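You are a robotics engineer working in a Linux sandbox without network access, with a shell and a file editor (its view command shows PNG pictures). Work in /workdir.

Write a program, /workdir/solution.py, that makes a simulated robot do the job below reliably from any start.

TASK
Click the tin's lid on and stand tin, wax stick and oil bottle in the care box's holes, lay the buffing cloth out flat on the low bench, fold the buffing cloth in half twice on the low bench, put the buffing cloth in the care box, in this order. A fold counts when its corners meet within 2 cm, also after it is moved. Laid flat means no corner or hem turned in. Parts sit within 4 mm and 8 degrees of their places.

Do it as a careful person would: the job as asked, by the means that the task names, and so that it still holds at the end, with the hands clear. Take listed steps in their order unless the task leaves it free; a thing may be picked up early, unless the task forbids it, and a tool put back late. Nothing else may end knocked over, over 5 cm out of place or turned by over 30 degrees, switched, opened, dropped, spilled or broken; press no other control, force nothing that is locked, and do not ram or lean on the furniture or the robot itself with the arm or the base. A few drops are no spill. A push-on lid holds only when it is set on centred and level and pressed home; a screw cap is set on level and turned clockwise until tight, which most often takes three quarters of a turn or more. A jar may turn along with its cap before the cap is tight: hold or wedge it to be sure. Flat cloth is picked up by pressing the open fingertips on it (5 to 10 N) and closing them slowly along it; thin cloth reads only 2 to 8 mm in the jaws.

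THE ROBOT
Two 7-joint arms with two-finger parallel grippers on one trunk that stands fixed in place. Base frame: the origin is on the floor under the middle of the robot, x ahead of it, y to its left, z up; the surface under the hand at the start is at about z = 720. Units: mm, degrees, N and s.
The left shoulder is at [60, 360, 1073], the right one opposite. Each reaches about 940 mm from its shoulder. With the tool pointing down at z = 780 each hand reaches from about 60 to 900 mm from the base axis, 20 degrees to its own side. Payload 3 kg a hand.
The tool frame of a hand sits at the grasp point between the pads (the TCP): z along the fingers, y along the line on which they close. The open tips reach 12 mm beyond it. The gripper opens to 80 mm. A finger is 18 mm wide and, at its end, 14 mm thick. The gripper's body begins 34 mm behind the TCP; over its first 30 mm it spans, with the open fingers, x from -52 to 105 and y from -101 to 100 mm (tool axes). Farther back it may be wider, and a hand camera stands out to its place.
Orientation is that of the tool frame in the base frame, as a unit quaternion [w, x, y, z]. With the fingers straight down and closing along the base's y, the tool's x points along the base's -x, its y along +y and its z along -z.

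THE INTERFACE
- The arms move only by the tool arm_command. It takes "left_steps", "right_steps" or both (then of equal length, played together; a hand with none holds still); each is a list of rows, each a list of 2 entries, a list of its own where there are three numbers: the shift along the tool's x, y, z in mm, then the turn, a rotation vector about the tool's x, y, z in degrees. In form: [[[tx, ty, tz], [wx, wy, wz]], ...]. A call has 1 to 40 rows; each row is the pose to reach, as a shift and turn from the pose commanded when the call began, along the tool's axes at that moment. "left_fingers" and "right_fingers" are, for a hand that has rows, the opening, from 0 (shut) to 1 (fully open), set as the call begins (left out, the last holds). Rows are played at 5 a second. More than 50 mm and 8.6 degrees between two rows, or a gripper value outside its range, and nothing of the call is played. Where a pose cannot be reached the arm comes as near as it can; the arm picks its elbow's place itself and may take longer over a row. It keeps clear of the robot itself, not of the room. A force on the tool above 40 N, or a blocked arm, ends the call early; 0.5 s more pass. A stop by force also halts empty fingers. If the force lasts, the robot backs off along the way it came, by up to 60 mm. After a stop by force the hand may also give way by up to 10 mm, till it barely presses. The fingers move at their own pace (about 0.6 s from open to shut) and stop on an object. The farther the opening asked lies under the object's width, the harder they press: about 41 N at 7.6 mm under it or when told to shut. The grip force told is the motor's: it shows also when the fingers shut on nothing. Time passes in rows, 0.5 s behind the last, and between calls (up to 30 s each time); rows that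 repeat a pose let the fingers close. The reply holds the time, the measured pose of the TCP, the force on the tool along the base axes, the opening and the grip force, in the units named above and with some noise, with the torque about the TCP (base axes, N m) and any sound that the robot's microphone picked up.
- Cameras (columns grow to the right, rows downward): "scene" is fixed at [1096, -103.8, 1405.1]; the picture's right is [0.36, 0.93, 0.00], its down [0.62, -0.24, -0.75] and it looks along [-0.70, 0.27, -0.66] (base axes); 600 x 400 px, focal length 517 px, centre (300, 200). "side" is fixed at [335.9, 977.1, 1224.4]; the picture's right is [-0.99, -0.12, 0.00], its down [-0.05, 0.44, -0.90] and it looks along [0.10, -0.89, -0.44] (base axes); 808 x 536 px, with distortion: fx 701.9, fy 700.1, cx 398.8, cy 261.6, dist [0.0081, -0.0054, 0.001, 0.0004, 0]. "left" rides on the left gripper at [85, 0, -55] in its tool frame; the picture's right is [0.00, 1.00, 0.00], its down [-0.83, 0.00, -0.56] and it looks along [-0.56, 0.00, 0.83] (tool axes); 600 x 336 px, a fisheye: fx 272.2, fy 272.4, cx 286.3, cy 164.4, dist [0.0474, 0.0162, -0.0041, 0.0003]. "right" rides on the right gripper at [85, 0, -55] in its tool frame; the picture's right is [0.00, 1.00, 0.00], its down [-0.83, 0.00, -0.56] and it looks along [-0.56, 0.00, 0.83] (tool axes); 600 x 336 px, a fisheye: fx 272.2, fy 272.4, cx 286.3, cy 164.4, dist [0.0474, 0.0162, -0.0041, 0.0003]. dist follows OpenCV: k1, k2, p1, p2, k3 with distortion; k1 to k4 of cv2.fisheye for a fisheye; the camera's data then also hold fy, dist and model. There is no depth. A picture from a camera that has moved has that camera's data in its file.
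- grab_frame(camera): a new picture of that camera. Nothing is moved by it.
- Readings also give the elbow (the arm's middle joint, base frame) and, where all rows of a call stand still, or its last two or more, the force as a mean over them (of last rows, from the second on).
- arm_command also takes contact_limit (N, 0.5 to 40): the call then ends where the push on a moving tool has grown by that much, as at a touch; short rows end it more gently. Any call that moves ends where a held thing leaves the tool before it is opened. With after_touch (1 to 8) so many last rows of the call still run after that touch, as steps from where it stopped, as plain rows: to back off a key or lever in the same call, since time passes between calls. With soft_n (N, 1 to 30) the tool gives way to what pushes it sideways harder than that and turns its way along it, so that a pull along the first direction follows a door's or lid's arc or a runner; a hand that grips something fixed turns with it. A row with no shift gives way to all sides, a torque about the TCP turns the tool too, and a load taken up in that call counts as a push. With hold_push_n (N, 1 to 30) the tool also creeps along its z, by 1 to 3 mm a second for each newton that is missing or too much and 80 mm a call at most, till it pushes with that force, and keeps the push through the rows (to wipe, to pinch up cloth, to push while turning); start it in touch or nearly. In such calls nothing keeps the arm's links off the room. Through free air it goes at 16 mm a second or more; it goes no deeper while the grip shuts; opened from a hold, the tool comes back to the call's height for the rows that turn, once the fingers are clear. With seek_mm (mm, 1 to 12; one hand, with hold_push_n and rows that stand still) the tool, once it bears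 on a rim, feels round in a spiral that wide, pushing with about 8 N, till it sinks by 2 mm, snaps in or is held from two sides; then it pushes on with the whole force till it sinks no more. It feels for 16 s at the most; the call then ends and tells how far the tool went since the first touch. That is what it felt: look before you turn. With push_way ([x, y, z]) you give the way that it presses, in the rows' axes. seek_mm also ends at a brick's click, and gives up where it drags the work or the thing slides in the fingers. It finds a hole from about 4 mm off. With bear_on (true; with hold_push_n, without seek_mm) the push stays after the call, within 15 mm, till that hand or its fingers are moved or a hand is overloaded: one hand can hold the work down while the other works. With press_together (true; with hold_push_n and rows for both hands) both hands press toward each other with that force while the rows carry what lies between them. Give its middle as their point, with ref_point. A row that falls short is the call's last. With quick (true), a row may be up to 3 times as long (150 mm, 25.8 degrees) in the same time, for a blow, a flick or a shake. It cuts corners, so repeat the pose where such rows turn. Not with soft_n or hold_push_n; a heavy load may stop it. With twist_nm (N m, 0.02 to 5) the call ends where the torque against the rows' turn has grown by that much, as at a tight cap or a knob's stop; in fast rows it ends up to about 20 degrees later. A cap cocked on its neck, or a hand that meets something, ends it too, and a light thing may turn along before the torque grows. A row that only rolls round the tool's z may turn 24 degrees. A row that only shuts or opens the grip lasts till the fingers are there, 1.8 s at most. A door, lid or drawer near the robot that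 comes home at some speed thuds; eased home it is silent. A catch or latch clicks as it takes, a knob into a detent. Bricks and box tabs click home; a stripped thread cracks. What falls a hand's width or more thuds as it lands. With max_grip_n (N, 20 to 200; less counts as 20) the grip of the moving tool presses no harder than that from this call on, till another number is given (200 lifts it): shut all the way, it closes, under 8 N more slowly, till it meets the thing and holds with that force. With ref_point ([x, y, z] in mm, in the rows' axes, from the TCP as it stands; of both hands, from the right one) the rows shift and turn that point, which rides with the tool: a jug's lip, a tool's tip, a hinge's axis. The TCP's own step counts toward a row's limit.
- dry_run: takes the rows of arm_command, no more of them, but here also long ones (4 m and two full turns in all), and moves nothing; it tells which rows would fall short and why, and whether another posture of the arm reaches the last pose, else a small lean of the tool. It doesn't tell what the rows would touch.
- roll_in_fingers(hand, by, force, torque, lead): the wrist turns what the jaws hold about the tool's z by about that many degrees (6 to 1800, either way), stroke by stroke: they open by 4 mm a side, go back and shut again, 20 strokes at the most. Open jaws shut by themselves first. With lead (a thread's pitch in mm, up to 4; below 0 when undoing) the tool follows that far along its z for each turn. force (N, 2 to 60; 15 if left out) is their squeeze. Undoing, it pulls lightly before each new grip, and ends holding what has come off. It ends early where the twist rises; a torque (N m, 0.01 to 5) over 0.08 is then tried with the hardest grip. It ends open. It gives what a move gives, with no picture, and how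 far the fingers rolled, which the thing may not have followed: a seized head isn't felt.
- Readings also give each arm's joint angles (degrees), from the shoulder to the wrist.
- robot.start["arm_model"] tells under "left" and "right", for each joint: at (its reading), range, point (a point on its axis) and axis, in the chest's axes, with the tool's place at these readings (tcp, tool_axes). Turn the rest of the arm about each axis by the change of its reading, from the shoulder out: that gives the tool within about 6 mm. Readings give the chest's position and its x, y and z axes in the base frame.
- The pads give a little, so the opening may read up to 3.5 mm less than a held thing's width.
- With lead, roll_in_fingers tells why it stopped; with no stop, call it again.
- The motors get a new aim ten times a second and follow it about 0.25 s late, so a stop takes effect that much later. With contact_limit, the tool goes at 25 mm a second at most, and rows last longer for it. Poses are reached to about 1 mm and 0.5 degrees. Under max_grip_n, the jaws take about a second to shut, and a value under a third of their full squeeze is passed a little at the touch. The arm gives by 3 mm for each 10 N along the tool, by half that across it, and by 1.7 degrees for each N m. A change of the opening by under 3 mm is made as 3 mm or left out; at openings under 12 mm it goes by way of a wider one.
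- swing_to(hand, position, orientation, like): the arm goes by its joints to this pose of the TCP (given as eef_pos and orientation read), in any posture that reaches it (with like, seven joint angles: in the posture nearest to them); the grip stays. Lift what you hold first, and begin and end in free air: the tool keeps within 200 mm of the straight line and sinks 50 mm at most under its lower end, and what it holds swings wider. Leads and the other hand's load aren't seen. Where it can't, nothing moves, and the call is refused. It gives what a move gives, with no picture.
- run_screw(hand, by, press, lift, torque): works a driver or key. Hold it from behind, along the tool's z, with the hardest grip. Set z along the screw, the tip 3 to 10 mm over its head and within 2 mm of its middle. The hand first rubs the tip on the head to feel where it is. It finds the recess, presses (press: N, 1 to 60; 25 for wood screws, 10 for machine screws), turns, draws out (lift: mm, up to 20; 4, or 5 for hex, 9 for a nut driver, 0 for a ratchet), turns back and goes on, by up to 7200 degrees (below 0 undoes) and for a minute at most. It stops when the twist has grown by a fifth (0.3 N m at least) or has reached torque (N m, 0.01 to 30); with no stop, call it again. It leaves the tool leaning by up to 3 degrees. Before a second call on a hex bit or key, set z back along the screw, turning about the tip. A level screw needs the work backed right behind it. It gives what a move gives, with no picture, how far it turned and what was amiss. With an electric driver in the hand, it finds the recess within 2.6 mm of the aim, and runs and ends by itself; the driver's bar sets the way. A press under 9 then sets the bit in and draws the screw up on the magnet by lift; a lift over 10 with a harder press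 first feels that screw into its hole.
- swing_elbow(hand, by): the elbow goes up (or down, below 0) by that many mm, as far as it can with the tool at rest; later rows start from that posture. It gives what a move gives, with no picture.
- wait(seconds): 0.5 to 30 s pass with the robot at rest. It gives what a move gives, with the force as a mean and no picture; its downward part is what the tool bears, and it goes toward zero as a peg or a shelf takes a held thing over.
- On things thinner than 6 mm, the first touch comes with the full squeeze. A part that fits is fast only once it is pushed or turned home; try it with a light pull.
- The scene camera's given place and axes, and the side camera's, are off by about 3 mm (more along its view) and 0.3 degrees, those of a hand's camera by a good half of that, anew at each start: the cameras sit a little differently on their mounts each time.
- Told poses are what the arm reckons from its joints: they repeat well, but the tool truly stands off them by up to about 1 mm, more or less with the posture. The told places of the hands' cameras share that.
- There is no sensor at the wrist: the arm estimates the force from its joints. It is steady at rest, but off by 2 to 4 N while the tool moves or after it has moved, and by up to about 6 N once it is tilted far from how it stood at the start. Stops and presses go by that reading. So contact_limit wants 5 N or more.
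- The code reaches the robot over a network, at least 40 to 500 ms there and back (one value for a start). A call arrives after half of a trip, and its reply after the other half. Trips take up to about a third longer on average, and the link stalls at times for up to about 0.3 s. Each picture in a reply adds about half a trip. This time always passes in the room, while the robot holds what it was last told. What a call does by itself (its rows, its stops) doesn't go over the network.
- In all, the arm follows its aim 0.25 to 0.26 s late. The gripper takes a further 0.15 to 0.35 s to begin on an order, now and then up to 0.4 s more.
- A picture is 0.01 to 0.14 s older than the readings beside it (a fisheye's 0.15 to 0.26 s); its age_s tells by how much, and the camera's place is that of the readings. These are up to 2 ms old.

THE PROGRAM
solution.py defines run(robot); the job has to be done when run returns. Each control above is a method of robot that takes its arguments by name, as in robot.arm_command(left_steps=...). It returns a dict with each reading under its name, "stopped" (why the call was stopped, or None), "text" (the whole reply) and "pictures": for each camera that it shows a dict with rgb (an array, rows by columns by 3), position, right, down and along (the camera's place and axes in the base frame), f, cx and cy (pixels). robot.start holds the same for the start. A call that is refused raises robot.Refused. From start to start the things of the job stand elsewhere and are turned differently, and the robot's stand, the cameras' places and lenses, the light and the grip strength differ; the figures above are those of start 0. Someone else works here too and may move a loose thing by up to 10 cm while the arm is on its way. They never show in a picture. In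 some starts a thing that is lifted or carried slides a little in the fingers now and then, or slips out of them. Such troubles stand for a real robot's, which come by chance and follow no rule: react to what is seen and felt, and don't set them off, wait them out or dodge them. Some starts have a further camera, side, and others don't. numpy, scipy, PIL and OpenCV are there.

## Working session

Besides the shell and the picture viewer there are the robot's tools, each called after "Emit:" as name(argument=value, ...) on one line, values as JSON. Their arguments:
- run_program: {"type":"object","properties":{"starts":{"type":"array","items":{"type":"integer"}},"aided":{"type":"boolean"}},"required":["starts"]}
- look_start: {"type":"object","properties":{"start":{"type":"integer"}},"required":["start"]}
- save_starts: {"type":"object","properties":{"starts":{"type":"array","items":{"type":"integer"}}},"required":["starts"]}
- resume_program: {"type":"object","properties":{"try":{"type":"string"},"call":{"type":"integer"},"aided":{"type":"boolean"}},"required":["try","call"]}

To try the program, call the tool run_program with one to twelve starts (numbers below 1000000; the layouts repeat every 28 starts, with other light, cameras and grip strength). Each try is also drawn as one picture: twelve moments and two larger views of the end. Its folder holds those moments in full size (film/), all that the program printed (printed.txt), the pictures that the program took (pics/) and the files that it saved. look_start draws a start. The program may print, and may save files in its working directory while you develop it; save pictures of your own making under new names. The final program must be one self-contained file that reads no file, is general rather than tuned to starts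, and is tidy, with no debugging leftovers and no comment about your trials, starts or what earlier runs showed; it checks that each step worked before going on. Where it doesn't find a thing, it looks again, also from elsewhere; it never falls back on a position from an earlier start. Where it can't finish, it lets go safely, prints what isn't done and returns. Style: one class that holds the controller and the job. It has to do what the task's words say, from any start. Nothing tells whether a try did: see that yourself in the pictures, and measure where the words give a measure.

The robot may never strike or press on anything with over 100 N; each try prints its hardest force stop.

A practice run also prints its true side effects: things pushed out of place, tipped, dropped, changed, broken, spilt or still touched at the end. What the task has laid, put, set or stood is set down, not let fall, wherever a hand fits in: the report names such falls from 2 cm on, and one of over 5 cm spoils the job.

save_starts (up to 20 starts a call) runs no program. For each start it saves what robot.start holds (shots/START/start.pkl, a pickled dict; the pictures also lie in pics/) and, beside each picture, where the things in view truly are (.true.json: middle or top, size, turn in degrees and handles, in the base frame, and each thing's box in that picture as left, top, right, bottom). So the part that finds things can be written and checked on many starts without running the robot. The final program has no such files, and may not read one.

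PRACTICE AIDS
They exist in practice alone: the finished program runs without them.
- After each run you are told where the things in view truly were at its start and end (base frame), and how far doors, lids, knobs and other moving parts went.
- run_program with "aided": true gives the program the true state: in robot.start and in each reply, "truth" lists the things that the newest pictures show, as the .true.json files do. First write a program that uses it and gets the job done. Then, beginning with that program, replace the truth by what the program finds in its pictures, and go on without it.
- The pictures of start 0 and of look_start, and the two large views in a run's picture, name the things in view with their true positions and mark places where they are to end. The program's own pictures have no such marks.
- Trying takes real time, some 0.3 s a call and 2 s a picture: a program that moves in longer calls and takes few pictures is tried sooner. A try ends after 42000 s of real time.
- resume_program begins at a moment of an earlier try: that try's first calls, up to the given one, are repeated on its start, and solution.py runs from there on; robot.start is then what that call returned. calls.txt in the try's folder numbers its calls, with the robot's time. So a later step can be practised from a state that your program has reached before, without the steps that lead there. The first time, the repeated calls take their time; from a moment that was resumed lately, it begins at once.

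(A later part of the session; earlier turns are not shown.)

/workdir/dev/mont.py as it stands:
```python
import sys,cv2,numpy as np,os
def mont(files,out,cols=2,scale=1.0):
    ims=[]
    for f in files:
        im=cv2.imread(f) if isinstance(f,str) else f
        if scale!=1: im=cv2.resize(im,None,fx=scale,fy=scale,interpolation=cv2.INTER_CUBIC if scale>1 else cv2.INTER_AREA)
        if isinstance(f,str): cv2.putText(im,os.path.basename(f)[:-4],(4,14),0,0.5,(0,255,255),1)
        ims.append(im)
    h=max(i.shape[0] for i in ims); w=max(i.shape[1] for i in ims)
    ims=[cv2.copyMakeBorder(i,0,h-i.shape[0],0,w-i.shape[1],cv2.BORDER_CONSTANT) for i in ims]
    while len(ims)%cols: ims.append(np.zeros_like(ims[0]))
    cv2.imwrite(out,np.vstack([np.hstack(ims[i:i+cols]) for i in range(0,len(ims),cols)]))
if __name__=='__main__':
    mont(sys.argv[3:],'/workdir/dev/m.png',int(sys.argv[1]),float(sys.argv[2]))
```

```bash
cd /workdir; for s in 113 118 122 129 133; do echo "=== $s"; grep -B3 -E "passed its limit|out of reach" runs/014_start$s/log.txt | grep -E "^  #" | cut -c1-230 | head -12; done
```

```text
=== 113
  #41 r t=80.7 rt=423 n=3  at [ 520.  373. 1026.] err [ 0.8 -0.4  0.5] 0.3 F [ 2. -1.  0.] op 1.9 J [69, 48, -20, 77, 145, 45, -138]  
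  #42 r t=84.0 rt=459 n=12  at [ 754.  226. 1078.] err [ 0.6 -0.4  1.2] 0.2 F [ 2.  0. -2.] op 1.9 J [64, 66, -54, 49, 65, 36, -73]  
  #42 l t=84.0 rt=459 n=12  at [ 752.  468. 1076.] err [-1.6 -0.5 -1.3] 0.2 F [-0. -1. -0.] op 4.0 J [18, 32, -36, 78, 19, 76, -109]  
  #43 l t=85.3 rt=469 n=1 elbow at [ 752.  468. 1076.] err [0.3 0.1 0.2] 0.0 F [-1. -1. -1.] op 4.0 J [10, 30, -26, 78, 13, 75, -106]  {'left hand out of reach, approached as far as the arm can': 'row 1'}
  #44 r t=87.3 rt=486 n=1 elbow at [ 754.  226. 1078.] err [ 0.8 -0.7  1.5] 0.3 F [ 1.  1. -2.] op 1.9 J [47, 55, -12, 53, 16, 25, -57]  {'right hand out of reach, approached as far as the arm can': 'row 1'}
  #81 r t=167.0 rt=960 n=3  at [504. 362. 999.] err [ 1.1 -0.4  0.4] 0.1 F [ 1. -0. -1.] op 1.7 J [74, 48, -26, 83, 151, 50, -140]  
  #82 r t=171.1 rt=997 n=16  at [ 754.  225. 1076.] err [ 0.9 -1.1 -0.7] 0.3 F [ 1.  1. -1.] op 1.7 J [65, 68, -57, 49, 69, 37, -68]  
  #82 l t=171.1 rt=997 n=16  at [ 789.  600. 1076.] err [-0.6 -0.9 -1.2] 0.3 F [-1.  0.  0.] op 2.7 J [-28, 44, 18, 56, -13, 79, -109]  
  #83 r t=173.1 rt=1014 n=1 elbow at [ 754.  226. 1076.] err [ 0.8 -0.4 -0.8] 0.3 F [ 2.  0. -1.] op 1.7 J [49, 56, -16, 53, 21, 26, -54]  {'right hand out of reach, approached as far as the arm can': 'row 1'}
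  #109 picture left look_at_hems 
  #110 r t=232.6 rt=1423 n=4  at [570. 247. 791.] err [-0.5  3.  54.1] 1.0 F [ 2.  2. -2.] op 39.9 J [39, 66, 16, 59, -9, 52, -50] stopped in row 3 (right hand): the force on the tool passed its limit at 40 N (the readings are fro
  #110 l t=232.6 rt=1423 n=4  at [504. 551. 790.] err [ 1.4  0.2 53.5] 0.4 F [ 2.  1. -3.] op 39.9 J [-45, 23, 18, 139, -21, 20, -87] stopped in row 3 (right hand): the force on the tool passed its limit at 40 N (the readings are 
=== 118
  #41 r t=75.8 rt=385 n=3  at [421. 311. 996.] err [-0.1 -0.2 -0.2] 0.1 F [2. 2. 3.] op 1.9 J [100, 42, -48, 108, 161, 60, -139]  
  #42 r t=79.5 rt=422 n=14  at [ 790.  176. 1077.] err [-0.1 -0.8 -0.3] 0.2 F [1. 0. 2.] op 1.9 J [64, 73, -72, 48, 83, 45, -78]  
  #42 l t=79.5 rt=422 n=14  at [ 790.  502. 1078.] err [-0.5  1.   1.1] 0.3 F [-1. -0.  2.] op 2.3 J [8, 43, -32, 60, 22, 82, -110]  
  #43 l t=80.8 rt=433 n=1 elbow at [ 789.  502. 1078.] err [-0.7  1.2  1.2] 0.3 F [-1. -0.  2.] op 2.3 J [4, 41, -26, 61, 16, 81, -108]  {'left hand out of reach, approached as far as the arm can': 'row 1'}
  #44 r t=82.7 rt=449 n=1 elbow at [ 790.  177. 1078.] err [-0.4  0.1  0.6] 0.2 F [ 0. -0.  0.] op 1.9 J [51, 58, -28, 51, 34, 31, -68]  {'right hand out of reach, approached as far as the arm can': 'row 1'}
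  #104 r t=212.6 rt=1210 n=11  at [534. 169. 828.] err [0.2 0.3 0.2] 0.5 F [-1. -2.  2.] op 60.2 J [30, 49, 22, 86, -22, 50, -38]  
  #104 l t=212.6 rt=1210 n=11  at [494. 440. 828.] err [ 0.1  0.9 -0.5] 0.1 F [-1.  0.  2.] op 60.0 J [26, 14, -33, 148, 21, 22, -107]  
  #105 l t=213.6 rt=1212 n=1 elbow at [494. 440. 827.] err [ 0.   0.6 -1. ] 0.1 F [-1.  0.  1.] op 60.0 J [26, 14, -33, 148, 21, 22, -107]  {'left hand out of reach, approached as far as the arm can': 'row 1'}
  #115 picture right look_at_hems 
  #116 r t=231.1 rt=1378 n=4  at [537. 172. 747.] err [ 0.   0.1 10.1] 0.3 F [ 0. -2.  3.] op 40.1 J [33, 58, 20, 81, -24, 45, -38] stopped in row 4 (right hand): the force on the tool passed its limit at 40 N (the readings are fr
  #144 picture right catch_lowest_corner 
  #145 r t=287.2 rt=1805 n=10  at [ 397.  251. 1079.] err [ -19.6 -110.9    2.1] 1.5 F [0. 1. 0.] op 80.0 J [-14, 99, 92, 108, -164, 15, 66]  {'right hand out of reach, approached as far as the arm can': 'row 6 (row 6: joint 2, 5 
=== 122
  #41 r t=76.1 rt=388 n=3  at [494. 326. 989.] err [0.1 0.3 1.2] 0.1 F [ 2. -5.  3.] op 2.0 J [87, 48, -41, 95, 156, 59, -136]  
  #42 r t=79.5 rt=419 n=13  at [ 790.  125. 1078.] err [ 0.1 -0.8  0.7] 0.3 F [0. 0. 0.] op 2.0 J [62, 69, -71, 50, 74, 58, -77]  
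  #42 l t=79.5 rt=419 n=13  at [ 791.  406. 1077.] err [0.6 0.2 0.1] 0.2 F [ 0. -1.  0.] op 3.4 J [5, 36, -13, 66, 8, 78, -97]  
  #43 r t=81.5 rt=436 n=1 elbow at [ 790.  126. 1078.] err [ 0.1 -0.4  1.2] 0.3 F [ 2. -0.  1.] op 2.0 J [47, 53, -26, 53, 27, 44, -66]  {'right hand out of reach, approached as far as the arm can': 'row 1'}
  #69 picture left look_at_hems 
  #70 r t=140.8 rt=750 n=4  at [508. 118. 742.] err [-1.5 -0.3  5.3] 0.6 F [0. 0. 2.] op 0.0 J [34, 49, 14, 99, -18, 35, -37] stopped in row 4 (right hand): the force on the tool passed its limit at 40 N (the readings are from aft
  #70 l t=140.8 rt=750 n=4  at [486. 439. 742.] err [-0.5 -1.4  4.5] 0.1 F [ 0. -1. -0.] op 0.0 J [-2, 27, -5, 146, 17, 8, -108] stopped in row 4 (right hand): the force on the tool passed its limit at 40 N (the readings are from 
  #82 picture left look_at_hems 
  #83 r t=159.6 rt=792 n=4  at [510. 117. 742.] err [-0.5 -0.7  4.5] 0.4 F [-1.  0.  1.] op 0.0 J [33, 49, 14, 98, -19, 35, -36] stopped in row 4 (right hand): the force on the tool passed its limit at 40 N (the readings are from 
  #83 l t=159.6 rt=792 n=4  at [485. 439. 740.] err [-0.1  0.5  3.2] 0.4 F [ 1. -0. -1.] op 0.0 J [-12, 27, 1, 146, -2, 8, -94] stopped in row 4 (right hand): the force on the tool passed its limit at 40 N (the readings are from a
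  #108 r t=197.4 rt=900 n=4  at [451. 110. 737.] err [-0.2 -0.3  0.1] 0.2 F [-1. -0.  0.] op 0.0 J [35, 44, 15, 109, -22, 29, -31]  
  #108 l t=197.4 rt=900 n=4  at [426. 434. 737.] err [ 0.2 -0.2  0.2] 0.2 F [ 0.  1. -0.] op 0.0 J [-23, 25, 3, 154, -39, 2, -66]  
=== 129
  #41 r t=70.7 rt=313 n=3  at [456. 318. 986.] err [-0.7 -0.7 -1.1] 0.3 F [2. 2. 1.] op 1.9 J [96, 47, -47, 102, 160, 61, -136]  
  #42 r t=74.8 rt=353 n=18  at [ 790.  126. 1075.] err [ 0.  -0.5 -1.7] 0.2 F [-1.  1.  0.] op 1.9 J [63, 70, -73, 50, 76, 58, -62]  
  #42 l t=74.8 rt=353 n=18  at [ 895.  500. 1076.] err [ 0.5 -1.5 -1. ] 0.1 F [ 1. -1. -1.] op 1.9 J [-10, 48, 0, 54, 0, 55, -115]  
  #43 r t=76.7 rt=365 n=1 elbow at [ 790.  126. 1077.] err [-0.5  0.2  0.1] 0.3 F [-1.  1.  1.] op 1.9 J [48, 53, -28, 52, 28, 45, -51]  {'right hand out of reach, approached as far as the arm can': 'row 1'}
  #99 r t=183.2 rt=910 n=4  at [489. 109. 737.] err [-0.   0.6  0.1] 0.3 F [-0.  1.  1.] op 0.0 J [37, 46, 10, 104, -14, 31, -43]  
  #99 l t=183.2 rt=910 n=4  at [437. 428. 737.] err [ 0.  -0.   0.1] 0.1 F [ 0. -1.  0.] op 0.0 J [-11, 24, 0, 154, -4, 1, -88]  
  #100 r t=184.7 rt=919 n=6 hold_p at [489. 110. 734.] err [ 0.8  1.3 -2.8] 0.3 F [-1. -0.  1.] op 0.0 J [37, 47, 10, 104, -14, 31, -43] stopped in row 5 (left hand): the force on the tool passed its limit at 40 N (the readings ar
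  #100 l t=184.7 rt=919 n=6 hold_p at [437. 429. 735.] err [ 0.4  0.1 -2.4] 0.2 F [1. 0. 0.] op 0.0 J [-11, 25, 0, 154, -4, 0, -88] stopped in row 5 (left hand): the force on the tool passed its limit at 40 N (the readings are fro
  #111 r t=200.4 rt=976 n=4  at [452. 110. 738.] err [0.4 0.9 0.9] 0.3 F [-0.  0.  1.] op 39.7 J [39, 44, 10, 110, -15, 28, -39]  
  #111 l t=200.4 rt=976 n=4  at [400. 422. 738.] err [ 0.7 -0.3  0.8] 0.1 F [-1. -1. -1.] op 40.0 J [-10, 23, -1, 161, -4, -4, -89]  
  #112 r t=201.8 rt=987 n=6 hold_p at [453. 110. 734.] err [ 1.3  1.2 -2.6] 0.3 F [ 0. -0.  1.] op 39.7 J [39, 44, 10, 109, -16, 28, -39] stopped in row 5 (left hand): the force on the tool passed its limit at 40 N (the readings a
  #112 l t=201.8 rt=987 n=6 hold_p at [401. 423. 735.] err [ 1.   0.4 -2.3] 0.2 F [ 1. -0.  0.] op 40.0 J [-10, 23, -1, 160, -4, -4, -88] stopped in row 5 (left hand): the force on the tool passed its limit at 40 N (the readings a
=== 133
  #41 r t=69.2 rt=319 n=3  at [411. 352. 979.] err [0.1 0.3 0.3] 0.0 F [ 3.  3. -3.] op 2.0 J [96, 46, -42, 100, 164, 56, -141]  
  #42 r t=73.6 rt=362 n=18  at [ 790.  178. 1078.] err [-0.1  0.6  1.3] 0.3 F [1. 2. 0.] op 2.0 J [62, 71, -65, 46, 76, 43, -58]  
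  #42 l t=73.6 rt=362 n=18  at [ 915.  552. 1078.] err [ 1.  -1.   1.3] 0.3 F [ 1. -1. -3.] op 2.5 J [1, 53, -26, 53, 28, 44, -132]  
  #43 r t=75.7 rt=381 n=1 elbow at [ 790.  178. 1079.] err [-0.3  0.7  1.7] 0.2 F [ 1.  1. -0.] op 2.0 J [42, 55, -10, 52, 13, 28, -41]  {'right hand out of reach, approached as far as the arm can': 'row 1'}
  #95 picture right look_at_hems 
  #96 r t=181.4 rt=1012 n=4  at [530. 170. 746.] err [-0.6 -0.6  8.8] 0.8 F [-1.  0.  2.] op 40.0 J [47, 55, 2, 83, -3, 42, -45] stopped in row 4 (right hand): the force on the tool passed its limit at 40 N (the readings are from 
  #124 r t=229.8 rt=1376 n=3  at [ 440.  286. 1003.] err [-0.1  0.3  0.5] 0.3 F [ 3.  2. -3.] op 2.7 J [93, 36, -42, 110, 156, 61, -143]  
  #125 r t=233.4 rt=1414 n=14  at [ 790.  179. 1079.] err [0.3 1.3 1.7] 0.2 F [1. 1. 0.] op 2.7 J [63, 72, -67, 46, 77, 43, -77]  
  #125 l t=233.4 rt=1414 n=14  at [ 790.  498. 1078.] err [0.  0.8 0.5] 0.0 F [ 0. -2. -1.] op 2.7 J [3, 41, -23, 60, 15, 81, -107]  
  #126 r t=235.5 rt=1432 n=1 elbow at [ 790.  180. 1079.] err [0.1 0.5 0. ] 0.0 F [1. 2. 1.] op 2.7 J [42, 55, -10, 51, 14, 28, -60]  {'right hand out of reach, approached as far as the arm can': 'row 1'}
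  #133 r t=249.7 rt=1561 n=6  at [ 420.  176. 1000.] err [0.7 0.2 0.2] 0.3 F [-1.  1. -0.] op 2.7 J [64, 21, -8, 101, 4, 58, -36]  
  #134 l t=251.7 rt=1580 n=7  at [ 460.  690. 1150.] err [-0.5  0.2  0.1] 0.5 F [ 1. -2. -1.] op 79.9 J [7, -11, -43, 116, -7, 72, -93]  
```

```bash
cd /workdir; awk '/== flat/{f=1} f' runs/014_start122/log.txt | grep -v corner | cut -c1-200 | sed -n 1,200p | grep -vE "^  #[0-9]+ l .* op (79|80)" | head -120; cat dev/show.py
```

```text
  == flat
  #119 r t=218.5 rt=962 n=11  at [564. 126. 828.] err [-0.4  0.1  0.2] 0.2 F [ 2.  1. -1.] op 59.4 J [30, 46, 17, 90, -16, 47, -43]  
  #119 l t=218.5 rt=962 n=11  at [533. 438. 828.] err [-0.3  1.5 -0.4] 0.4 F [0. 0. 0.] op 59.9 J [-8, 16, -1, 141, 0, 23, -93]  
  #120 picture right look_at_hems 
     cloth [[405, 90, 721], [697, 119, 721], [667, 467, 721], [371, 444, 726]] top 734.0 open 0.91
  #121 picture left look_at_hems 
     cloth [[405, 90, 721], [697, 119, 721], [667, 467, 721], [371, 444, 726]] top 734.0 open 0.91
  #122 r t=220.4 rt=969 n=4  at [565. 125. 737.] err [0.2 0.8 0.1] 0.2 F [0. 0. 1.] op 39.5 J [32, 56, 14, 86, -18, 40, -42]  
  #122 l t=220.4 rt=969 n=4  at [533. 442. 737.] err [0.4 0.9 0.1] 0.4 F [-0. -0.  1.] op 40.0 J [-10, 31, 0, 138, -1, 12, -93]  
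  #123 r t=222.3 rt=981 n=6 hold_p at [565. 125. 734.] err [ 0.6  1.2 -2.6] 0.3 F [-1. -1.  8.] op 39.5 J [32, 56, 14, 86, -18, 40, -42]  
  #123 l t=222.3 rt=981 n=6 hold_p at [533. 442. 734.] err [ 0.9  1.2 -2.9] 0.4 F [ 1. -0.  4.] op 40.0 J [-10, 31, 0, 137, -1, 11, -93]  
  #124 r t=228.2 rt=1024 n=2 hold_p at [565. 126. 734.] err [ 0.   0.8 -0.4] 0.0 F [-2. -1.  8.] op 3.1 J [32, 56, 14, 85, -18, 40, -42]  
  #124 l t=228.2 rt=1024 n=2 hold_p at [534. 442. 734.] err [ 0.4  0.  -0.1] 0.4 F [1. 1. 5.] op 2.8 J [-10, 31, 0, 137, -1, 11, -93]  
  #125 r t=229.2 rt=1033 n=2  at [564. 124. 747.] err [-1.2 -1.6 -5.1] 0.1 F [0. 0. 0.] op 2.8 J [31, 54, 15, 87, -18, 41, -42]  
  #125 l t=229.2 rt=1033 n=2  at [533. 442. 748.] err [-1.1  0.  -4.1] 0.4 F [ 0.  0. -1.] op 2.8 J [-10, 29, 0, 138, -1, 13, -93]  
  #126 r t=234.1 rt=1080 n=21  at [334. 330. 910.] err [-0.8 -0.1 -0.5] 0.5 F [ 1. -1.  0.] op 2.8 J [62, 45, 8, 75, -7, 60, 72]  
  #126 l t=234.1 rt=1080 n=21  at [659. 330. 911.] err [-0.2  0.5  0.4] 0.2 F [ 1. -0. -1.] op 2.8 J [-13, 21, 16, 116, -8, 44, -172]  
  #127 r t=237.7 rt=1119 n=14  at [335. 130. 741.] err [ 0.2 -0.2 -0.1] 0.3 F [ 0. -0.  1.] op 2.8 J [55, 37, 5, 121, -9, 22, 67]  
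  #127 l t=237.7 rt=1119 n=14  at [659. 130. 742.] err [ 0.  -0.2  0.9] 0.1 F [-0.  0. -1.] op 2.8 J [8, 47, 13, 102, -18, 32, -148]  
  #128 l t=239.1 rt=1130 n=2  at [659. 130. 742.] err [ 0.  -0.1  1. ] 0.1 F [ 0.  0. -1.] op 29.7 J [8, 47, 13, 102, -18, 32, -148]  
  #128 r t=239.1 rt=1130 n=2  at [335. 130. 741.] err [ 0.1 -0.2 -0.1] 0.3 F [-0.  0.  0.] op 29.7 J [55, 37, 5, 121, -9, 22, 67]  
  #129 l t=240.6 rt=1138 n=4  at [659. 130. 811.] err [-0.3 -0.2  0.4] 0.1 F [ 1. -0. -1.] op 29.7 J [6, 38, 16, 106, -16, 38, -149]  
  #129 r t=240.6 rt=1138 n=4  at [335. 130. 811.] err [ 0.4 -0.1 -0.2] 0.3 F [-0.  1.  1.] op 29.7 J [53, 28, 7, 124, -7, 29, 66]  
  #130 r t=243.8 rt=1146 n=12  at [ 430. -201. 1020.] err [ 0.1 -0.2  0.3] 0.4 F [ 1. -0. -1.] op 29.7 J [35, -22, -12, 150, -6, 52, -52]  
  #132 picture left overlook 
     cloth [[321, 272, 723], [319, 299, 721], [669, 298, 721], [673, 270, 728]] top 730.0 open 0.54
  #134 picture left overlook 
     cloth [[321, 272, 723], [319, 299, 721], [669, 298, 721], [673, 270, 728]] top 730.0 open 0.54
   folded [186. 346. 186. 356.] stray 6 TRUE open 0.54 top 730 sides [27, 350, 29, 352] diag [349, 355] z [3, 1, 1, 8]
  == halved
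  #136 picture left closeups 
     cloth [[321, 272, 723], [319, 299, 721], [669, 298, 721], [673, 270, 728]] top 730.0 open 0.54
  #137 r t=255.3 rt=1175 n=11  at [496. 130. 828.] err [-0.2  0.2  0.1] 0.1 F [-1. -0. -0.] op 59.9 J [45, 34, 3, 112, 27, 23, -67]  
  #137 l t=255.3 rt=1175 n=11  at [495. 277. 829.] err [-0.2  0.7  0.8] 0.3 F [ 1.  1. -1.] op 59.9 J [0, 12, 10, 148, -6, 21, -75]  
  #138 picture right look_at_hems 
     cloth [[321, 272, 723], [319, 299, 721], [669, 298, 721], [673, 270, 728]] top 730.0 open 0.54
  #139 picture left look_at_hems 
     cloth [[321, 272, 723], [319, 299, 721], [669, 298, 721], [673, 270, 728]] top 730.0 open 0.54
  #140 r t=257.2 rt=1184 n=4  at [496. 130. 740.] err [-0.1  0.6  0.5] 0.1 F [ 0. -0.  1.] op 39.8 J [42, 46, 7, 107, 29, 16, -71]  
  #140 l t=257.2 rt=1184 n=4  at [495. 276. 740.] err [-0.3  0.1  0.6] 0.3 F [ 1.  1. -0.] op 40.0 J [4, 28, 4, 144, -13, 8, -69]  
  #141 r t=259.3 rt=1207 n=6 hold_p at [497. 131. 736.] err [ 0.7  2.  -2.5] 0.2 F [-0. -3.  7.] op 39.8 J [42, 47, 7, 106, 28, 15, -71]  
  #141 l t=259.3 rt=1207 n=6 hold_p at [496. 276. 735.] err [-0.1  0.2 -4.4] 0.3 F [-1.  1.  6.] op 40.3 J [4, 29, 4, 144, -13, 8, -69]  
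  #142 r t=265.2 rt=1271 n=2 hold_p at [497. 132. 736.] err [-0.1  1.1  0. ] 0.2 F [-2. -3.  7.] op 6.4 J [42, 47, 7, 106, 28, 16, -70]  
  #142 l t=265.2 rt=1271 n=2 hold_p at [496. 276. 734.] err [ 0.4  0.  -0.2] 0.4 F [-2.  1. 11.] op 2.8 J [4, 29, 4, 144, -13, 8, -69]  
  #143 r t=266.9 rt=1285 n=2  at [496. 131. 751.] err [-0.8 -1.2 -3.5] 0.1 F [ 2. -0. -1.] op 2.2 J [42, 45, 7, 108, 28, 16, -70]  
  #143 l t=266.9 rt=1285 n=2  at [496. 276. 749.] err [-0.2  0.4 -3.1] 0.1 F [ 0.  0. -0.] op 2.8 J [3, 26, 5, 145, -13, 10, -70]  
  #144 picture right take_hems 
     cloth [[337, 275, 723], [324, 294, 721], [662, 289, 721], [655, 265, 729]] top 750.0 open 0.5
  #145 picture left take_hems 
     cloth [[337, 275, 723], [324, 294, 721], [662, 289, 721], [654, 265, 729]] top 750.0 open 0.5
  #146 r t=270.0 rt=1314 n=10  at [590. 131. 916.] err [0.2 0.1 0.5] 0.3 F [-2. -0.  1.] op 2.2 J [56, 34, -14, 101, 15, 29, -57]  
  #146 l t=270.0 rt=1314 n=10  at [590. 277. 914.] err [ 0.4 -0.5 -1.3] 0.4 F [ 1. -1. -0.] op 2.8 J [-4, 12, 13, 129, -4, 40, -78]  
  #147 r t=273.5 rt=1346 n=14  at [390. 131. 745.] err [-0.3 -0.1  0.2] 0.3 F [ 0. -1.  2.] op 2.2 J [46, 40, 12, 122, 31, 5, -66]  
  #147 l t=273.5 rt=1346 n=14  at [390. 277. 745.] err [ 0.  -0.7  0.1] 0.4 F [0. 1. 0.] op 2.8 J [11, 21, -2, 162, -19, -2, -61]  
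  #148 l t=274.9 rt=1357 n=2  at [390. 277. 745.] err [ 0.  -0.6  0.1] 0.4 F [ 0.  1. -0.] op 29.7 J [12, 21, -2, 162, -19, -2, -61]  
  #148 r t=274.9 rt=1357 n=2  at [390. 131. 745.] err [ 0.  -0.2  0.1] 0.3 F [-0. -1.  0.] op 30.2 J [46, 40, 12, 122, 31, 5, -66]  
  #149 l t=276.4 rt=1366 n=4  at [390. 277. 815.] err [ 0.3 -0.6 -0.3] 0.4 F [ 2.  0. -1.] op 29.7 J [-5, 3, 17, 166, -5, 11, -72]  
  #149 r t=276.4 rt=1366 n=4  at [390. 131. 815.] err [ 0.2 -0.  -0.4] 0.4 F [-1. -1.  1.] op 30.2 J [49, 29, 9, 126, 28, 12, -62]  
  #150 r t=279.3 rt=1372 n=11  at [ 430. -201. 1020.] err [-0.3 -0.3 -0.3] 0.2 F [ 0.  0. -1.] op 30.2 J [49, -24, -25, 149, -12, 53, -47]  
  #151 r t=281.2 rt=1376 n=1 swing at [ 556. -146. 1000.] err [0.3 0.3 0.1] 0.3 F [-1. -1.  2.] op 30.2 J [21, 3, 2, 125, 0, 51, -57]  
  #153 picture left overlook 
     cloth [[523, 270, 721], [478, 151, 721], [530, 194, 721], [539, 273, 727]] top 766.0 open 0.27
  #155 picture left overlook 
     cloth [[523, 270, 721], [478, 151, 721], [530, 194, 721], [539, 273, 727]] top 766.0 open 0.27
   folded twice [160. 170. 174. 174.] stray 50 TRUE open 0.27 top 766 sides [127, 67, 80, 17] diag [76, 137] z [1, 1, 1, 7]
  == quartered
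  #157 picture left closeups 
     cloth [[523, 270, 721], [478, 151, 721], [530, 194, 721], [539, 273, 727]] top 766.0 open 0.27
  #158 r t=291.3 rt=1402 n=11  at [401. 131. 829.] err [0.2 0.7 0.9] 0.4 F [-1.  0.  1.] op 60.2 J [35, 29, 19, 126, 13, 13, -54]  
  #158 l t=291.3 rt=1402 n=11  at [394. 249. 828.] err [-0.7 -0.9 -0.4] 0.3 F [ 0.  1. -1.] op 59.9 J [-13, 2, 31, 165, -4, 14, -66]  
  #159 picture right look_at_hems 
     cloth [[523, 270, 721], [478, 151, 721], [530, 194, 721], [539, 273, 727]] top 766.0 open 0.27
  #160 picture left look_at_hems 
     cloth [[523, 270, 721], [478, 151, 721], [530, 194, 721], [539, 273, 727]] top 766.0 open 0.27
  #161 r t=293.2 rt=1414 n=4  at [408. 130. 744.] err [-0.3  0.7  1.4] 0.5 F [-1.  0.  2.] op 40.0 J [36, 42, 18, 121, 11, 6, -56]  
  #161 l t=293.2 rt=1414 n=4  at [400. 247. 743.] err [-0.2 -1.1  0.3] 0.3 F [-0. -0. -1.] op 39.8 J [7, 23, 2, 157, -39, 1, -39]  
  #162 r t=295.1 rt=1435 n=6 hold_p at [409. 133. 740.] err [ 0.1  3.3 -2.8] 0.5 F [ 2. -2.  5.] op 40.3 J [36, 43, 17, 120, 11, 5, -55]  
  #162 l t=295.1 rt=1435 n=6 hold_p at [400. 247. 735.] err [-0.2 -1.5 -8.3] 0.4 F [-2.  1. 17.] op 39.8 J [10, 25, 0, 156, -40, -1, -38]  
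  #163 r t=300.9 rt=1510 n=2 hold_p at [408. 134. 739.] err [-0.6  1.  -1.4] 0.2 F [-1. -2.  8.] op 3.4 J [36, 43, 18, 120, 11, 5, -55]  
  #163 l t=300.9 rt=1510 n=2 hold_p at [400. 247. 735.] err [-0.3  0.1 -0.1] 0.3 F [-4.  2. 21.] op 3.1 J [10, 25, -1, 156, -40, -1, -38]  
  #164 r t=302.5 rt=1532 n=2  at [408. 133. 754.] err [-0.2 -0.7 -2.9] 0.1 F [-2. -0. -0.] op 2.2 J [36, 41, 18, 121, 11, 7, -55]  
  #164 l t=302.5 rt=1532 n=2  at [400. 248. 751.] err [-0.2  1.  -1.7] 0.1 F [-0.  0. -0.] op 2.8 J [5, 21, 4, 157, -39, 2, -40]  
  #165 picture right take_hems 
     cloth [[519, 271, 721], [477, 151, 721], [530, 194, 721], [528, 274, 727]] top 766.0 open 0.26
  #166 picture left take_hems 
     cloth [[519, 271, 721], [477, 151, 721], [530, 194, 721], [528, 274, 727]] top 766.0 open 0.26
  #167 r t=308.6 rt=1607 n=25  at [ 543. -281.  909.] err [-1.1 -0.   0.1] 0.3 F [0. 4. 1.] op 2.2 J [35, 3, -25, 151, 5, 8, -84]  
  #167 l t=308.6 rt=1607 n=25  at [ 544. -162.  908.] err [ 0.  -1.1 -1.1] 0.3 F [ 1. -3. -0.] op 2.8 J [19, 45, 37, 85, -30, 59, -27]  
  #168 l t=309.7 rt=1616 n=1 elbow at [ 544. -163.  908.] err [-0.4 -1.4 -1. ] 0.3 F [ 1. -3. -1.] op 2.8 J [22, 44, 33, 85, -26, 58, -29]  {'left hand out of reach, approached as far as the arm can':
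  #169 r t=316.6 rt=1687 n=15  at [ 394. -281.  767.] err [-0.2  0.  -0.1] 0.3 F [-0.  1.  1.] op 2.2 J [-57, 32, 44, 159, -55, 6, -52]  
  #169 l t=316.6 rt=1687 n=15  at [ 394. -159.  767.] err [-0.5  2.5  0.4] 0.4 F [-0.  1.  3.] op 3.1 J [17, 51, 42, 107, -50, 43, -2]  
  #170 l t=318.1 rt=1704 n=4 hold_p at [ 394. -159.  766.] err [ 0.2 -0.3 -1.6] 0.1 F [-1.  1.  5.] op 3.4 J [17, 52, 42, 107, -51, 43, -2]  
  #170 r t=318.1 rt=1704 n=4 hold_p at [ 393. -279.  764.] err [-0.6  1.5 -2.6] 0.2 F [ 2. -2.  1.] op 2.2 J [-56, 32, 42, 159, -56, 5, -51]  
  #171 l t=320.7 rt=1733 n=2  at [ 394. -159.  767.] err [ 0.6 -0.1  1.2] 0.2 F [ 0.  1. -1.] op 40.0 J [17, 51, 42, 106, -50, 43, -2]  
  #171 r t=320.7 rt=1733 n=2  at [ 393. -280.  763.] err [ 0.  -0.4 -1. ] 0.1 F [ 1. -2.  0.] op 40.0 J [-55, 32, 42, 158, -56, 5, -51]  
  #172 l t=322.1 rt=1743 n=4  at [ 395. -158.  833.] err [ 1.2  1.1 -3. ] 0.2 F [ 0.  1. -1.] op 40.0 J [13, 44, 47, 109, -44, 47, -5]  
  #172 r t=322.1 rt=1743 n=4  at [ 393. -280.  834.] err [ 0.  -0.5  0. ] 0.1 F [-0. -2. -1.] op 40.0 J [-89, 31, 78, 164, -43, 19, -59]  
  #173 r t=323.7 rt=1747 n=4  at [ 448. -265.  950.] err [-0.2  0.4 -0.4] 0.1 F [-1. -1.  1.] op 40.0 J [-103, 42, 105, 154, -34, 43, -57]  
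  #174 r t=327.5 rt=1755 n=1 swing at [ 500. -360. 1100.] err [0.1 0.3 0.2] 0.2 F [-0.  1. -3.] op 40.0 J [0, -20, 0, 135, 0, 65, 0]  
  #176 picture left overlook 
     cloth [[543, -138, 744], [503, -262, 744], [509, -297, 745], [517, -151, 751]] top 811.0 open 0.29
  == boxed TRUE open 0.29 top 811 sides [130, 36, 146, 30] diag [163, 112] z [24, 24, 25, 31]
import sys,pickle,glob,os; sys.path.insert(0,'/workdir/dev')
import numpy as np,cv2
from base1 import ortho,project
from mont import mont
def th(d,name):
    for t in d['truth'] or []:
        if t['name']==name and 'centre' in t: return t
def top(f,res=1.6,z=722,half=290):
    d=pickle.load(open(f,'rb')); t=th(d,'buffing cloth'); c=np.array(t['centre'])
    x0,y0=c[0]-half,c[1]-half
    o=ortho(d['pic'],x0,x0+2*half,y0,y0+2*half,z,res)[:,:,::-1].copy()
    for k in t['own_corners']: cv2.circle(o,(int((k[1]-y0)/res),int((k[0]-x0)/res)),3,(0,0,255),-1)
    cv2.putText(o,f.split('/')[-2][4:]+' '+os.path.basename(f)[1:-4]+' %.2f'%t['lies_open'],(3,14),0,0.5,(0,255,255),1)
    return o
def raw(f):
    d=pickle.load(open(f,'rb')); t=th(d,'buffing cloth'); o=d['pic']['rgb'][:,:,::-1].copy()
    if t:
      for k in project(d['pic'],np.array(t['own_corners'])): cv2.circle(o,tuple(int(v) for v in np.clip(k,-999,999)),2,(0,0,255),-1)
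    cv2.putText(o,f.split('/')[-2][4:]+' '+os.path.basename(f)[1:-4],(3,14),0,0.5,(0,255,255),1)
    return o
if __name__=='__main__':
    mode,cols,sc=sys.argv[1],int(sys.argv[2]),float(sys.argv[3])
    mont([top(f,sc) if mode=='top' else raw(f) for f in sys.argv[4:]],'/workdir/dev/m.png',cols,1 if mode=='top' else sc)
```

```bash
cd /workdir; python dev/show.py raw 3 1 runs/014_start122/p136* runs/014_start122/p144* runs/014_start122/p145* runs/014_start122/p157* runs/014_start112/p1[01]*closeups* runs/014_start112/p11*take_hems* runs/014_start112/p12*take_hems* runs/014_start121/p147* 2>&1 | tail -3; ls runs/014_start112/*.pkl | tail -8
```

```text
    d=pickle.load(open(f,'rb')); t=th(d,'buffing cloth'); o=d['pic']['rgb'][:,:,::-1].copy()
                  ~~~~^^^^^^^^
FileNotFoundError: [Errno 2] No such file or directory: 'runs/014_start112/p11*take_hems*'
runs/014_start112/p097_look_at_hems.pkl
runs/014_start112/p108_overlook.pkl
runs/014_start112/p110_overlook.pkl
runs/014_start112/p112_closeups.pkl
runs/014_start112/p114_look_at_hems.pkl
runs/014_start112/p115_look_at_hems.pkl
runs/014_start112/p120_take_hems.pkl
runs/014_start112/p121_take_hems.pkl
```

```bash
cd /workdir; python dev/show.py raw 3 1 runs/014_start122/p136* runs/014_start122/p144* runs/014_start122/p145* runs/014_start122/p157* runs/014_start112/p112* runs/014_start112/p120* runs/014_start112/p121* runs/014_start121/p147* 2>&1 | tail -3
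```

```text
(no output)
```

View /workdir/dev/m.png

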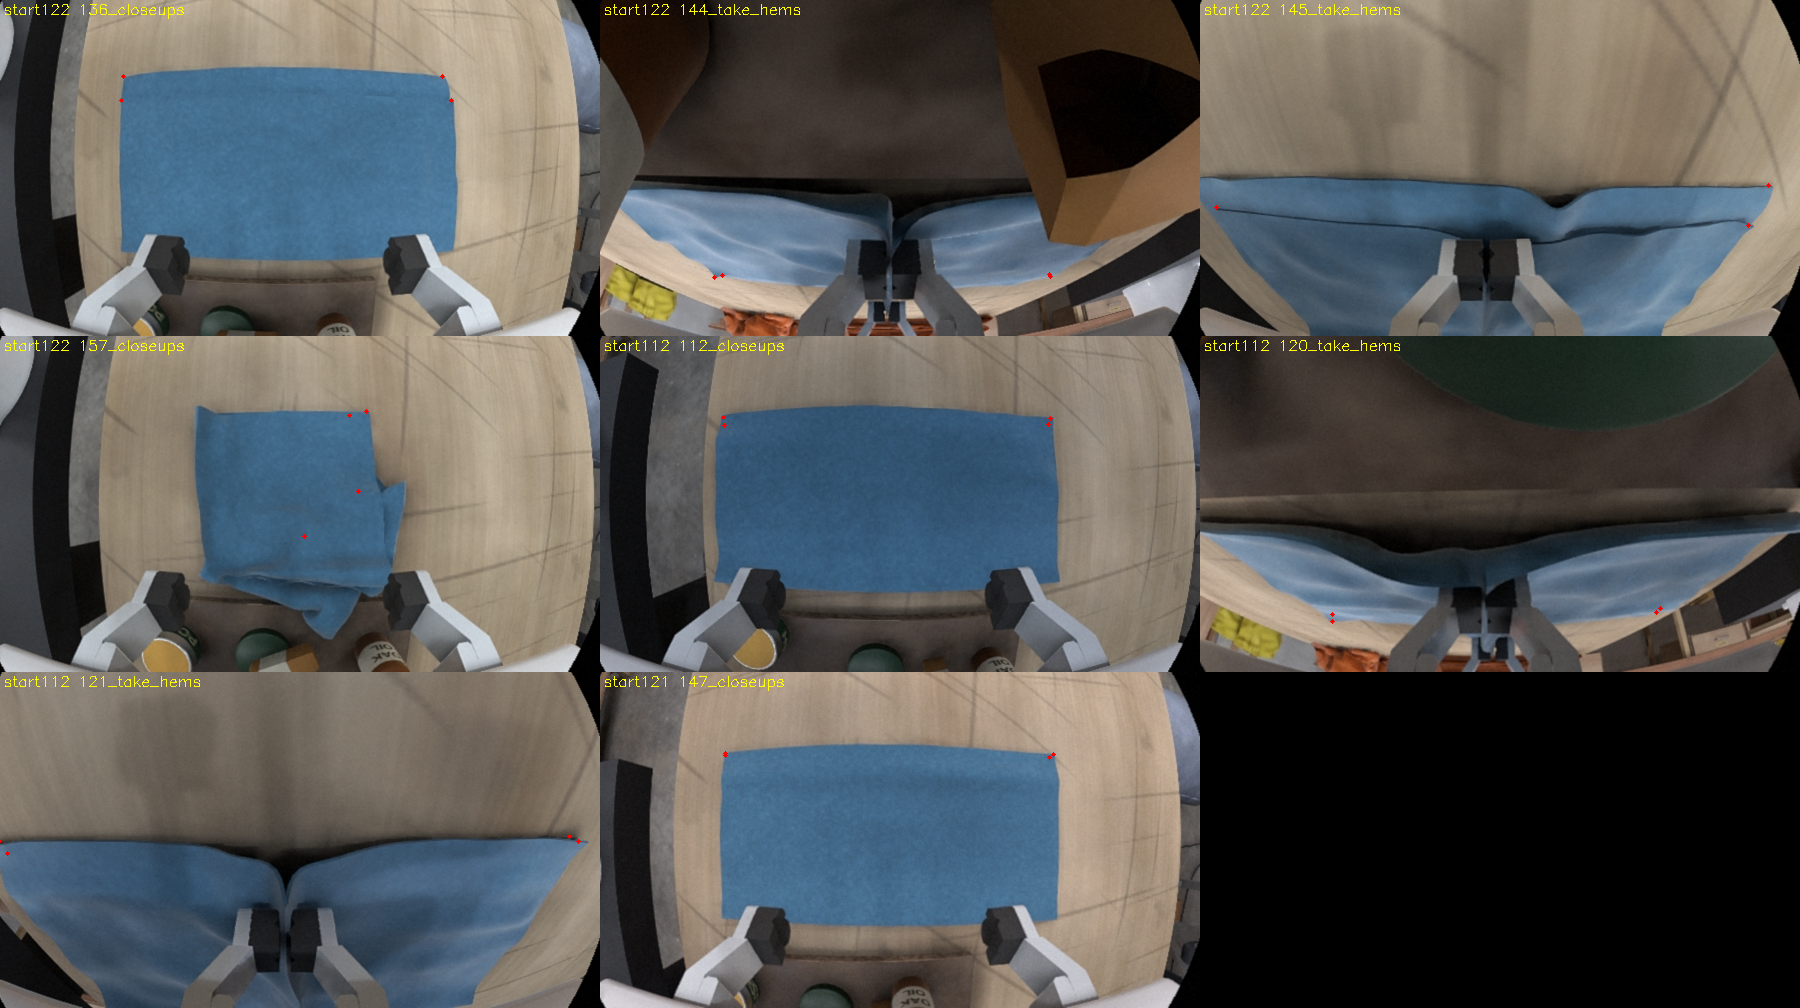

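View /workdir/runs/014_start112/film.png

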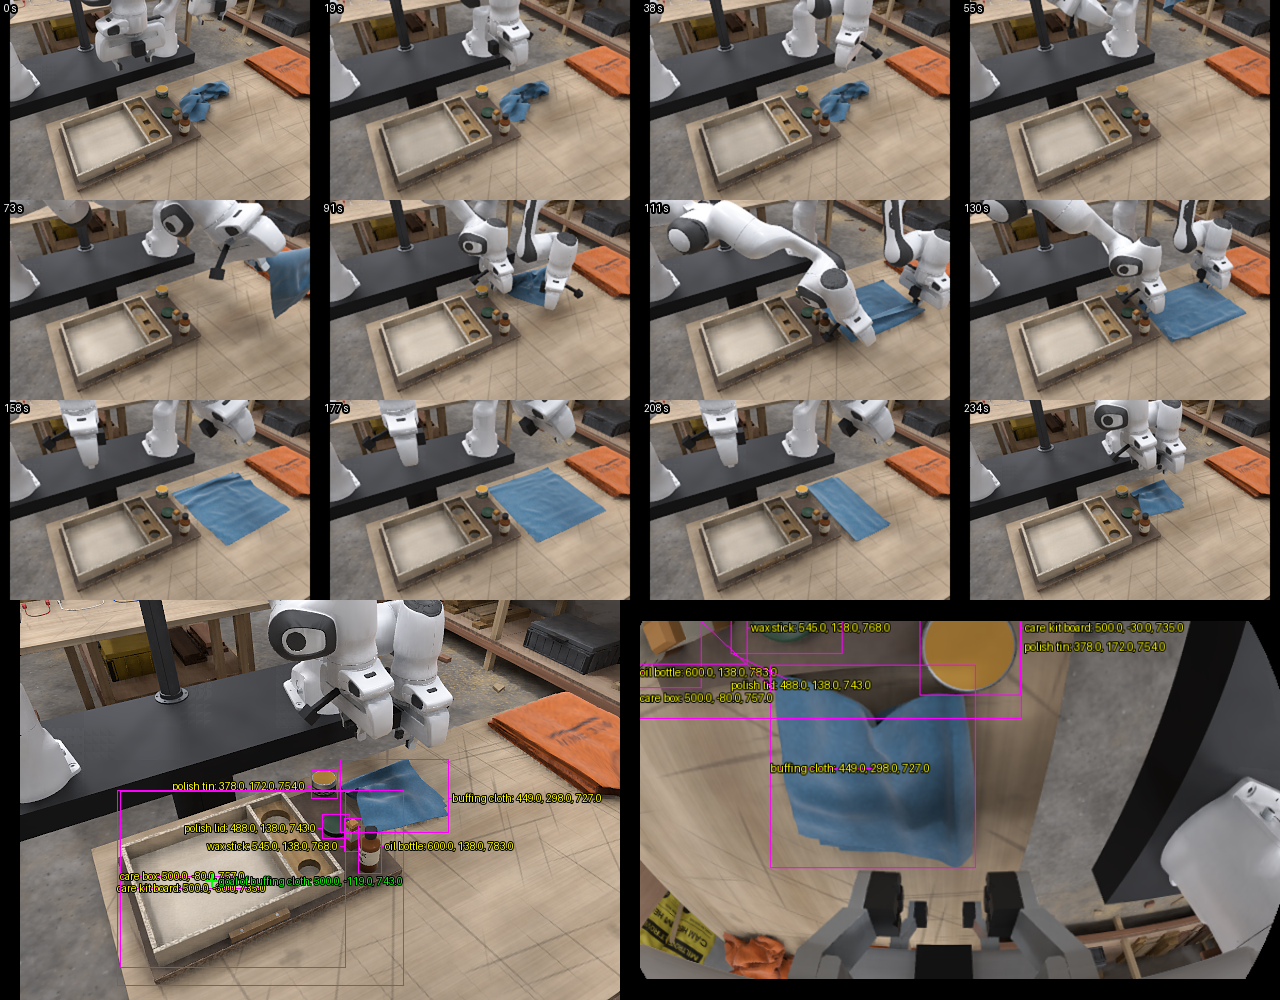

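```bash
cd /workdir; cat dev/apex.py; N=4 python dev/apex.py 7 1.9 runs/014_start1{12,13,17,18,20,21,22,23,25,26,29,33}
```

```text
import re,sys,glob,os
sys.path.insert(0,'/workdir/dev')
import show,cv2,numpy as np,pickle
from mont import mont
ims=[]
for d in sys.argv[3:]:
    L=open(d+'/log.txt').read().split('\n'); n=0
    for i,l in enumerate(L):
        m=re.match(r'\s+#(\d+) picture left take_next_corner',l)
        if m and n<int(os.environ.get('N',9)):
            n+=1
            f=f'{d}/p{int(m.group(1)):03d}_take_next_corner.pkl'; o=show.top(f,float(sys.argv[2]),half=260)
            rest=L[i:]; ap=next(x for x in rest if 'apex' in x); nx=next((x for x in rest if 'sheet area' in x),'')
            op=[re.search(r' op ([\d.]+)',x).group(1) for x in rest[:16] if ' l t=' in x and 'n=2  at' in x][:1]
            cv2.putText(o,' '.join(ap.split()[-3:])+' op'+''.join(op)+' >'+nx[12:17],(3,o.shape[0]-6),0,0.45,(0,0,0),1); ims.append(o)
mont(ims,'/workdir/dev/m.png',int(sys.argv[1]),1)
```

View /workdir/dev/m.png

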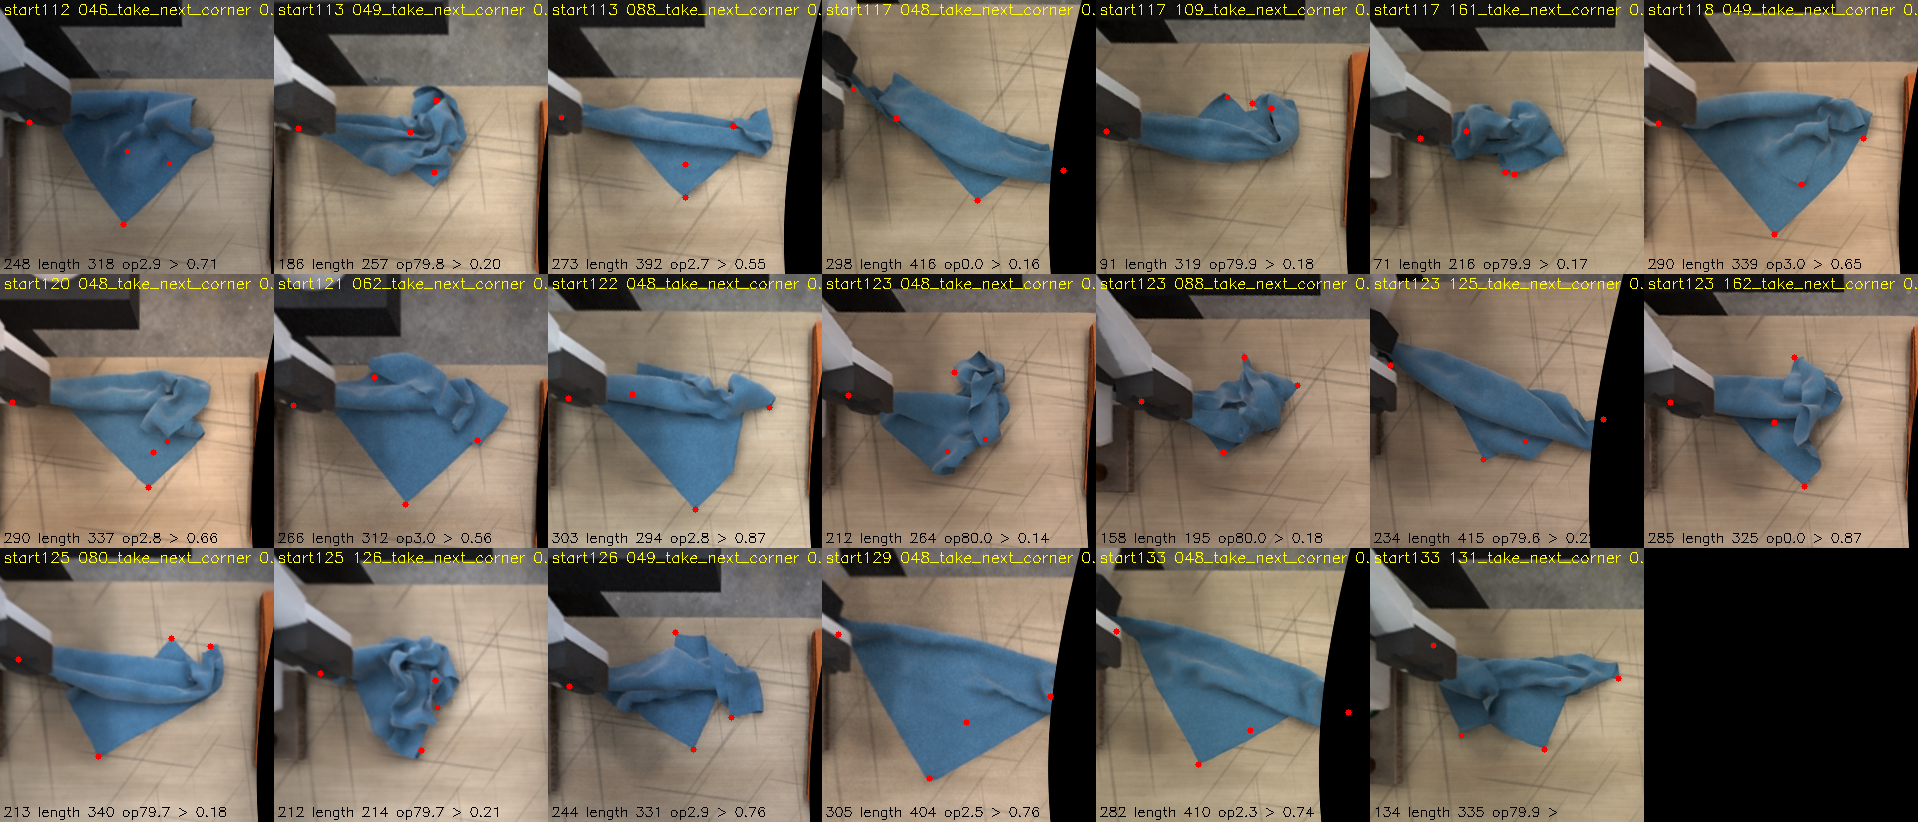

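```bash
cd /workdir; cat dev/sheets.py; F=$(python dev/sheets.py runs/014_start129 1 2 3 5 6 7 8; python dev/sheets.py runs/014_start122 1 4 ; python dev/sheets.py runs/014_start118 1 2 3;  python dev/sheets.py runs/014_start133 1 2; python dev/sheets.py runs/014_start113 2 5; python dev/sheets.py runs/014_start123 4;  python dev/sheets.py runs/014_start126 1); python dev/show.py top 6 1.8 $F
```

```text
import re,sys,glob,os
# prints picture files of the first overlook for each 'sheet area' line of a run dir, with the last action
def sheets(d):
    out=[];last=[];act=''
    for l in open(d+'/log.txt'):
        m=re.match(r'\s+#(\d+) picture left overlook',l)
        if m: last.append(int(m.group(1)))
        if 'sheet area' in l or 'folded' in l: out.append((f'{d}/p{last[-2]:03d}_overlook.pkl',l.strip()))
    return out
if __name__=='__main__':
    d=sys.argv[1]; idx=[int(i) for i in sys.argv[2:]]
    s=sheets(d); print(' '.join(s[i][0] for i in (idx or range(len(s)))))
```

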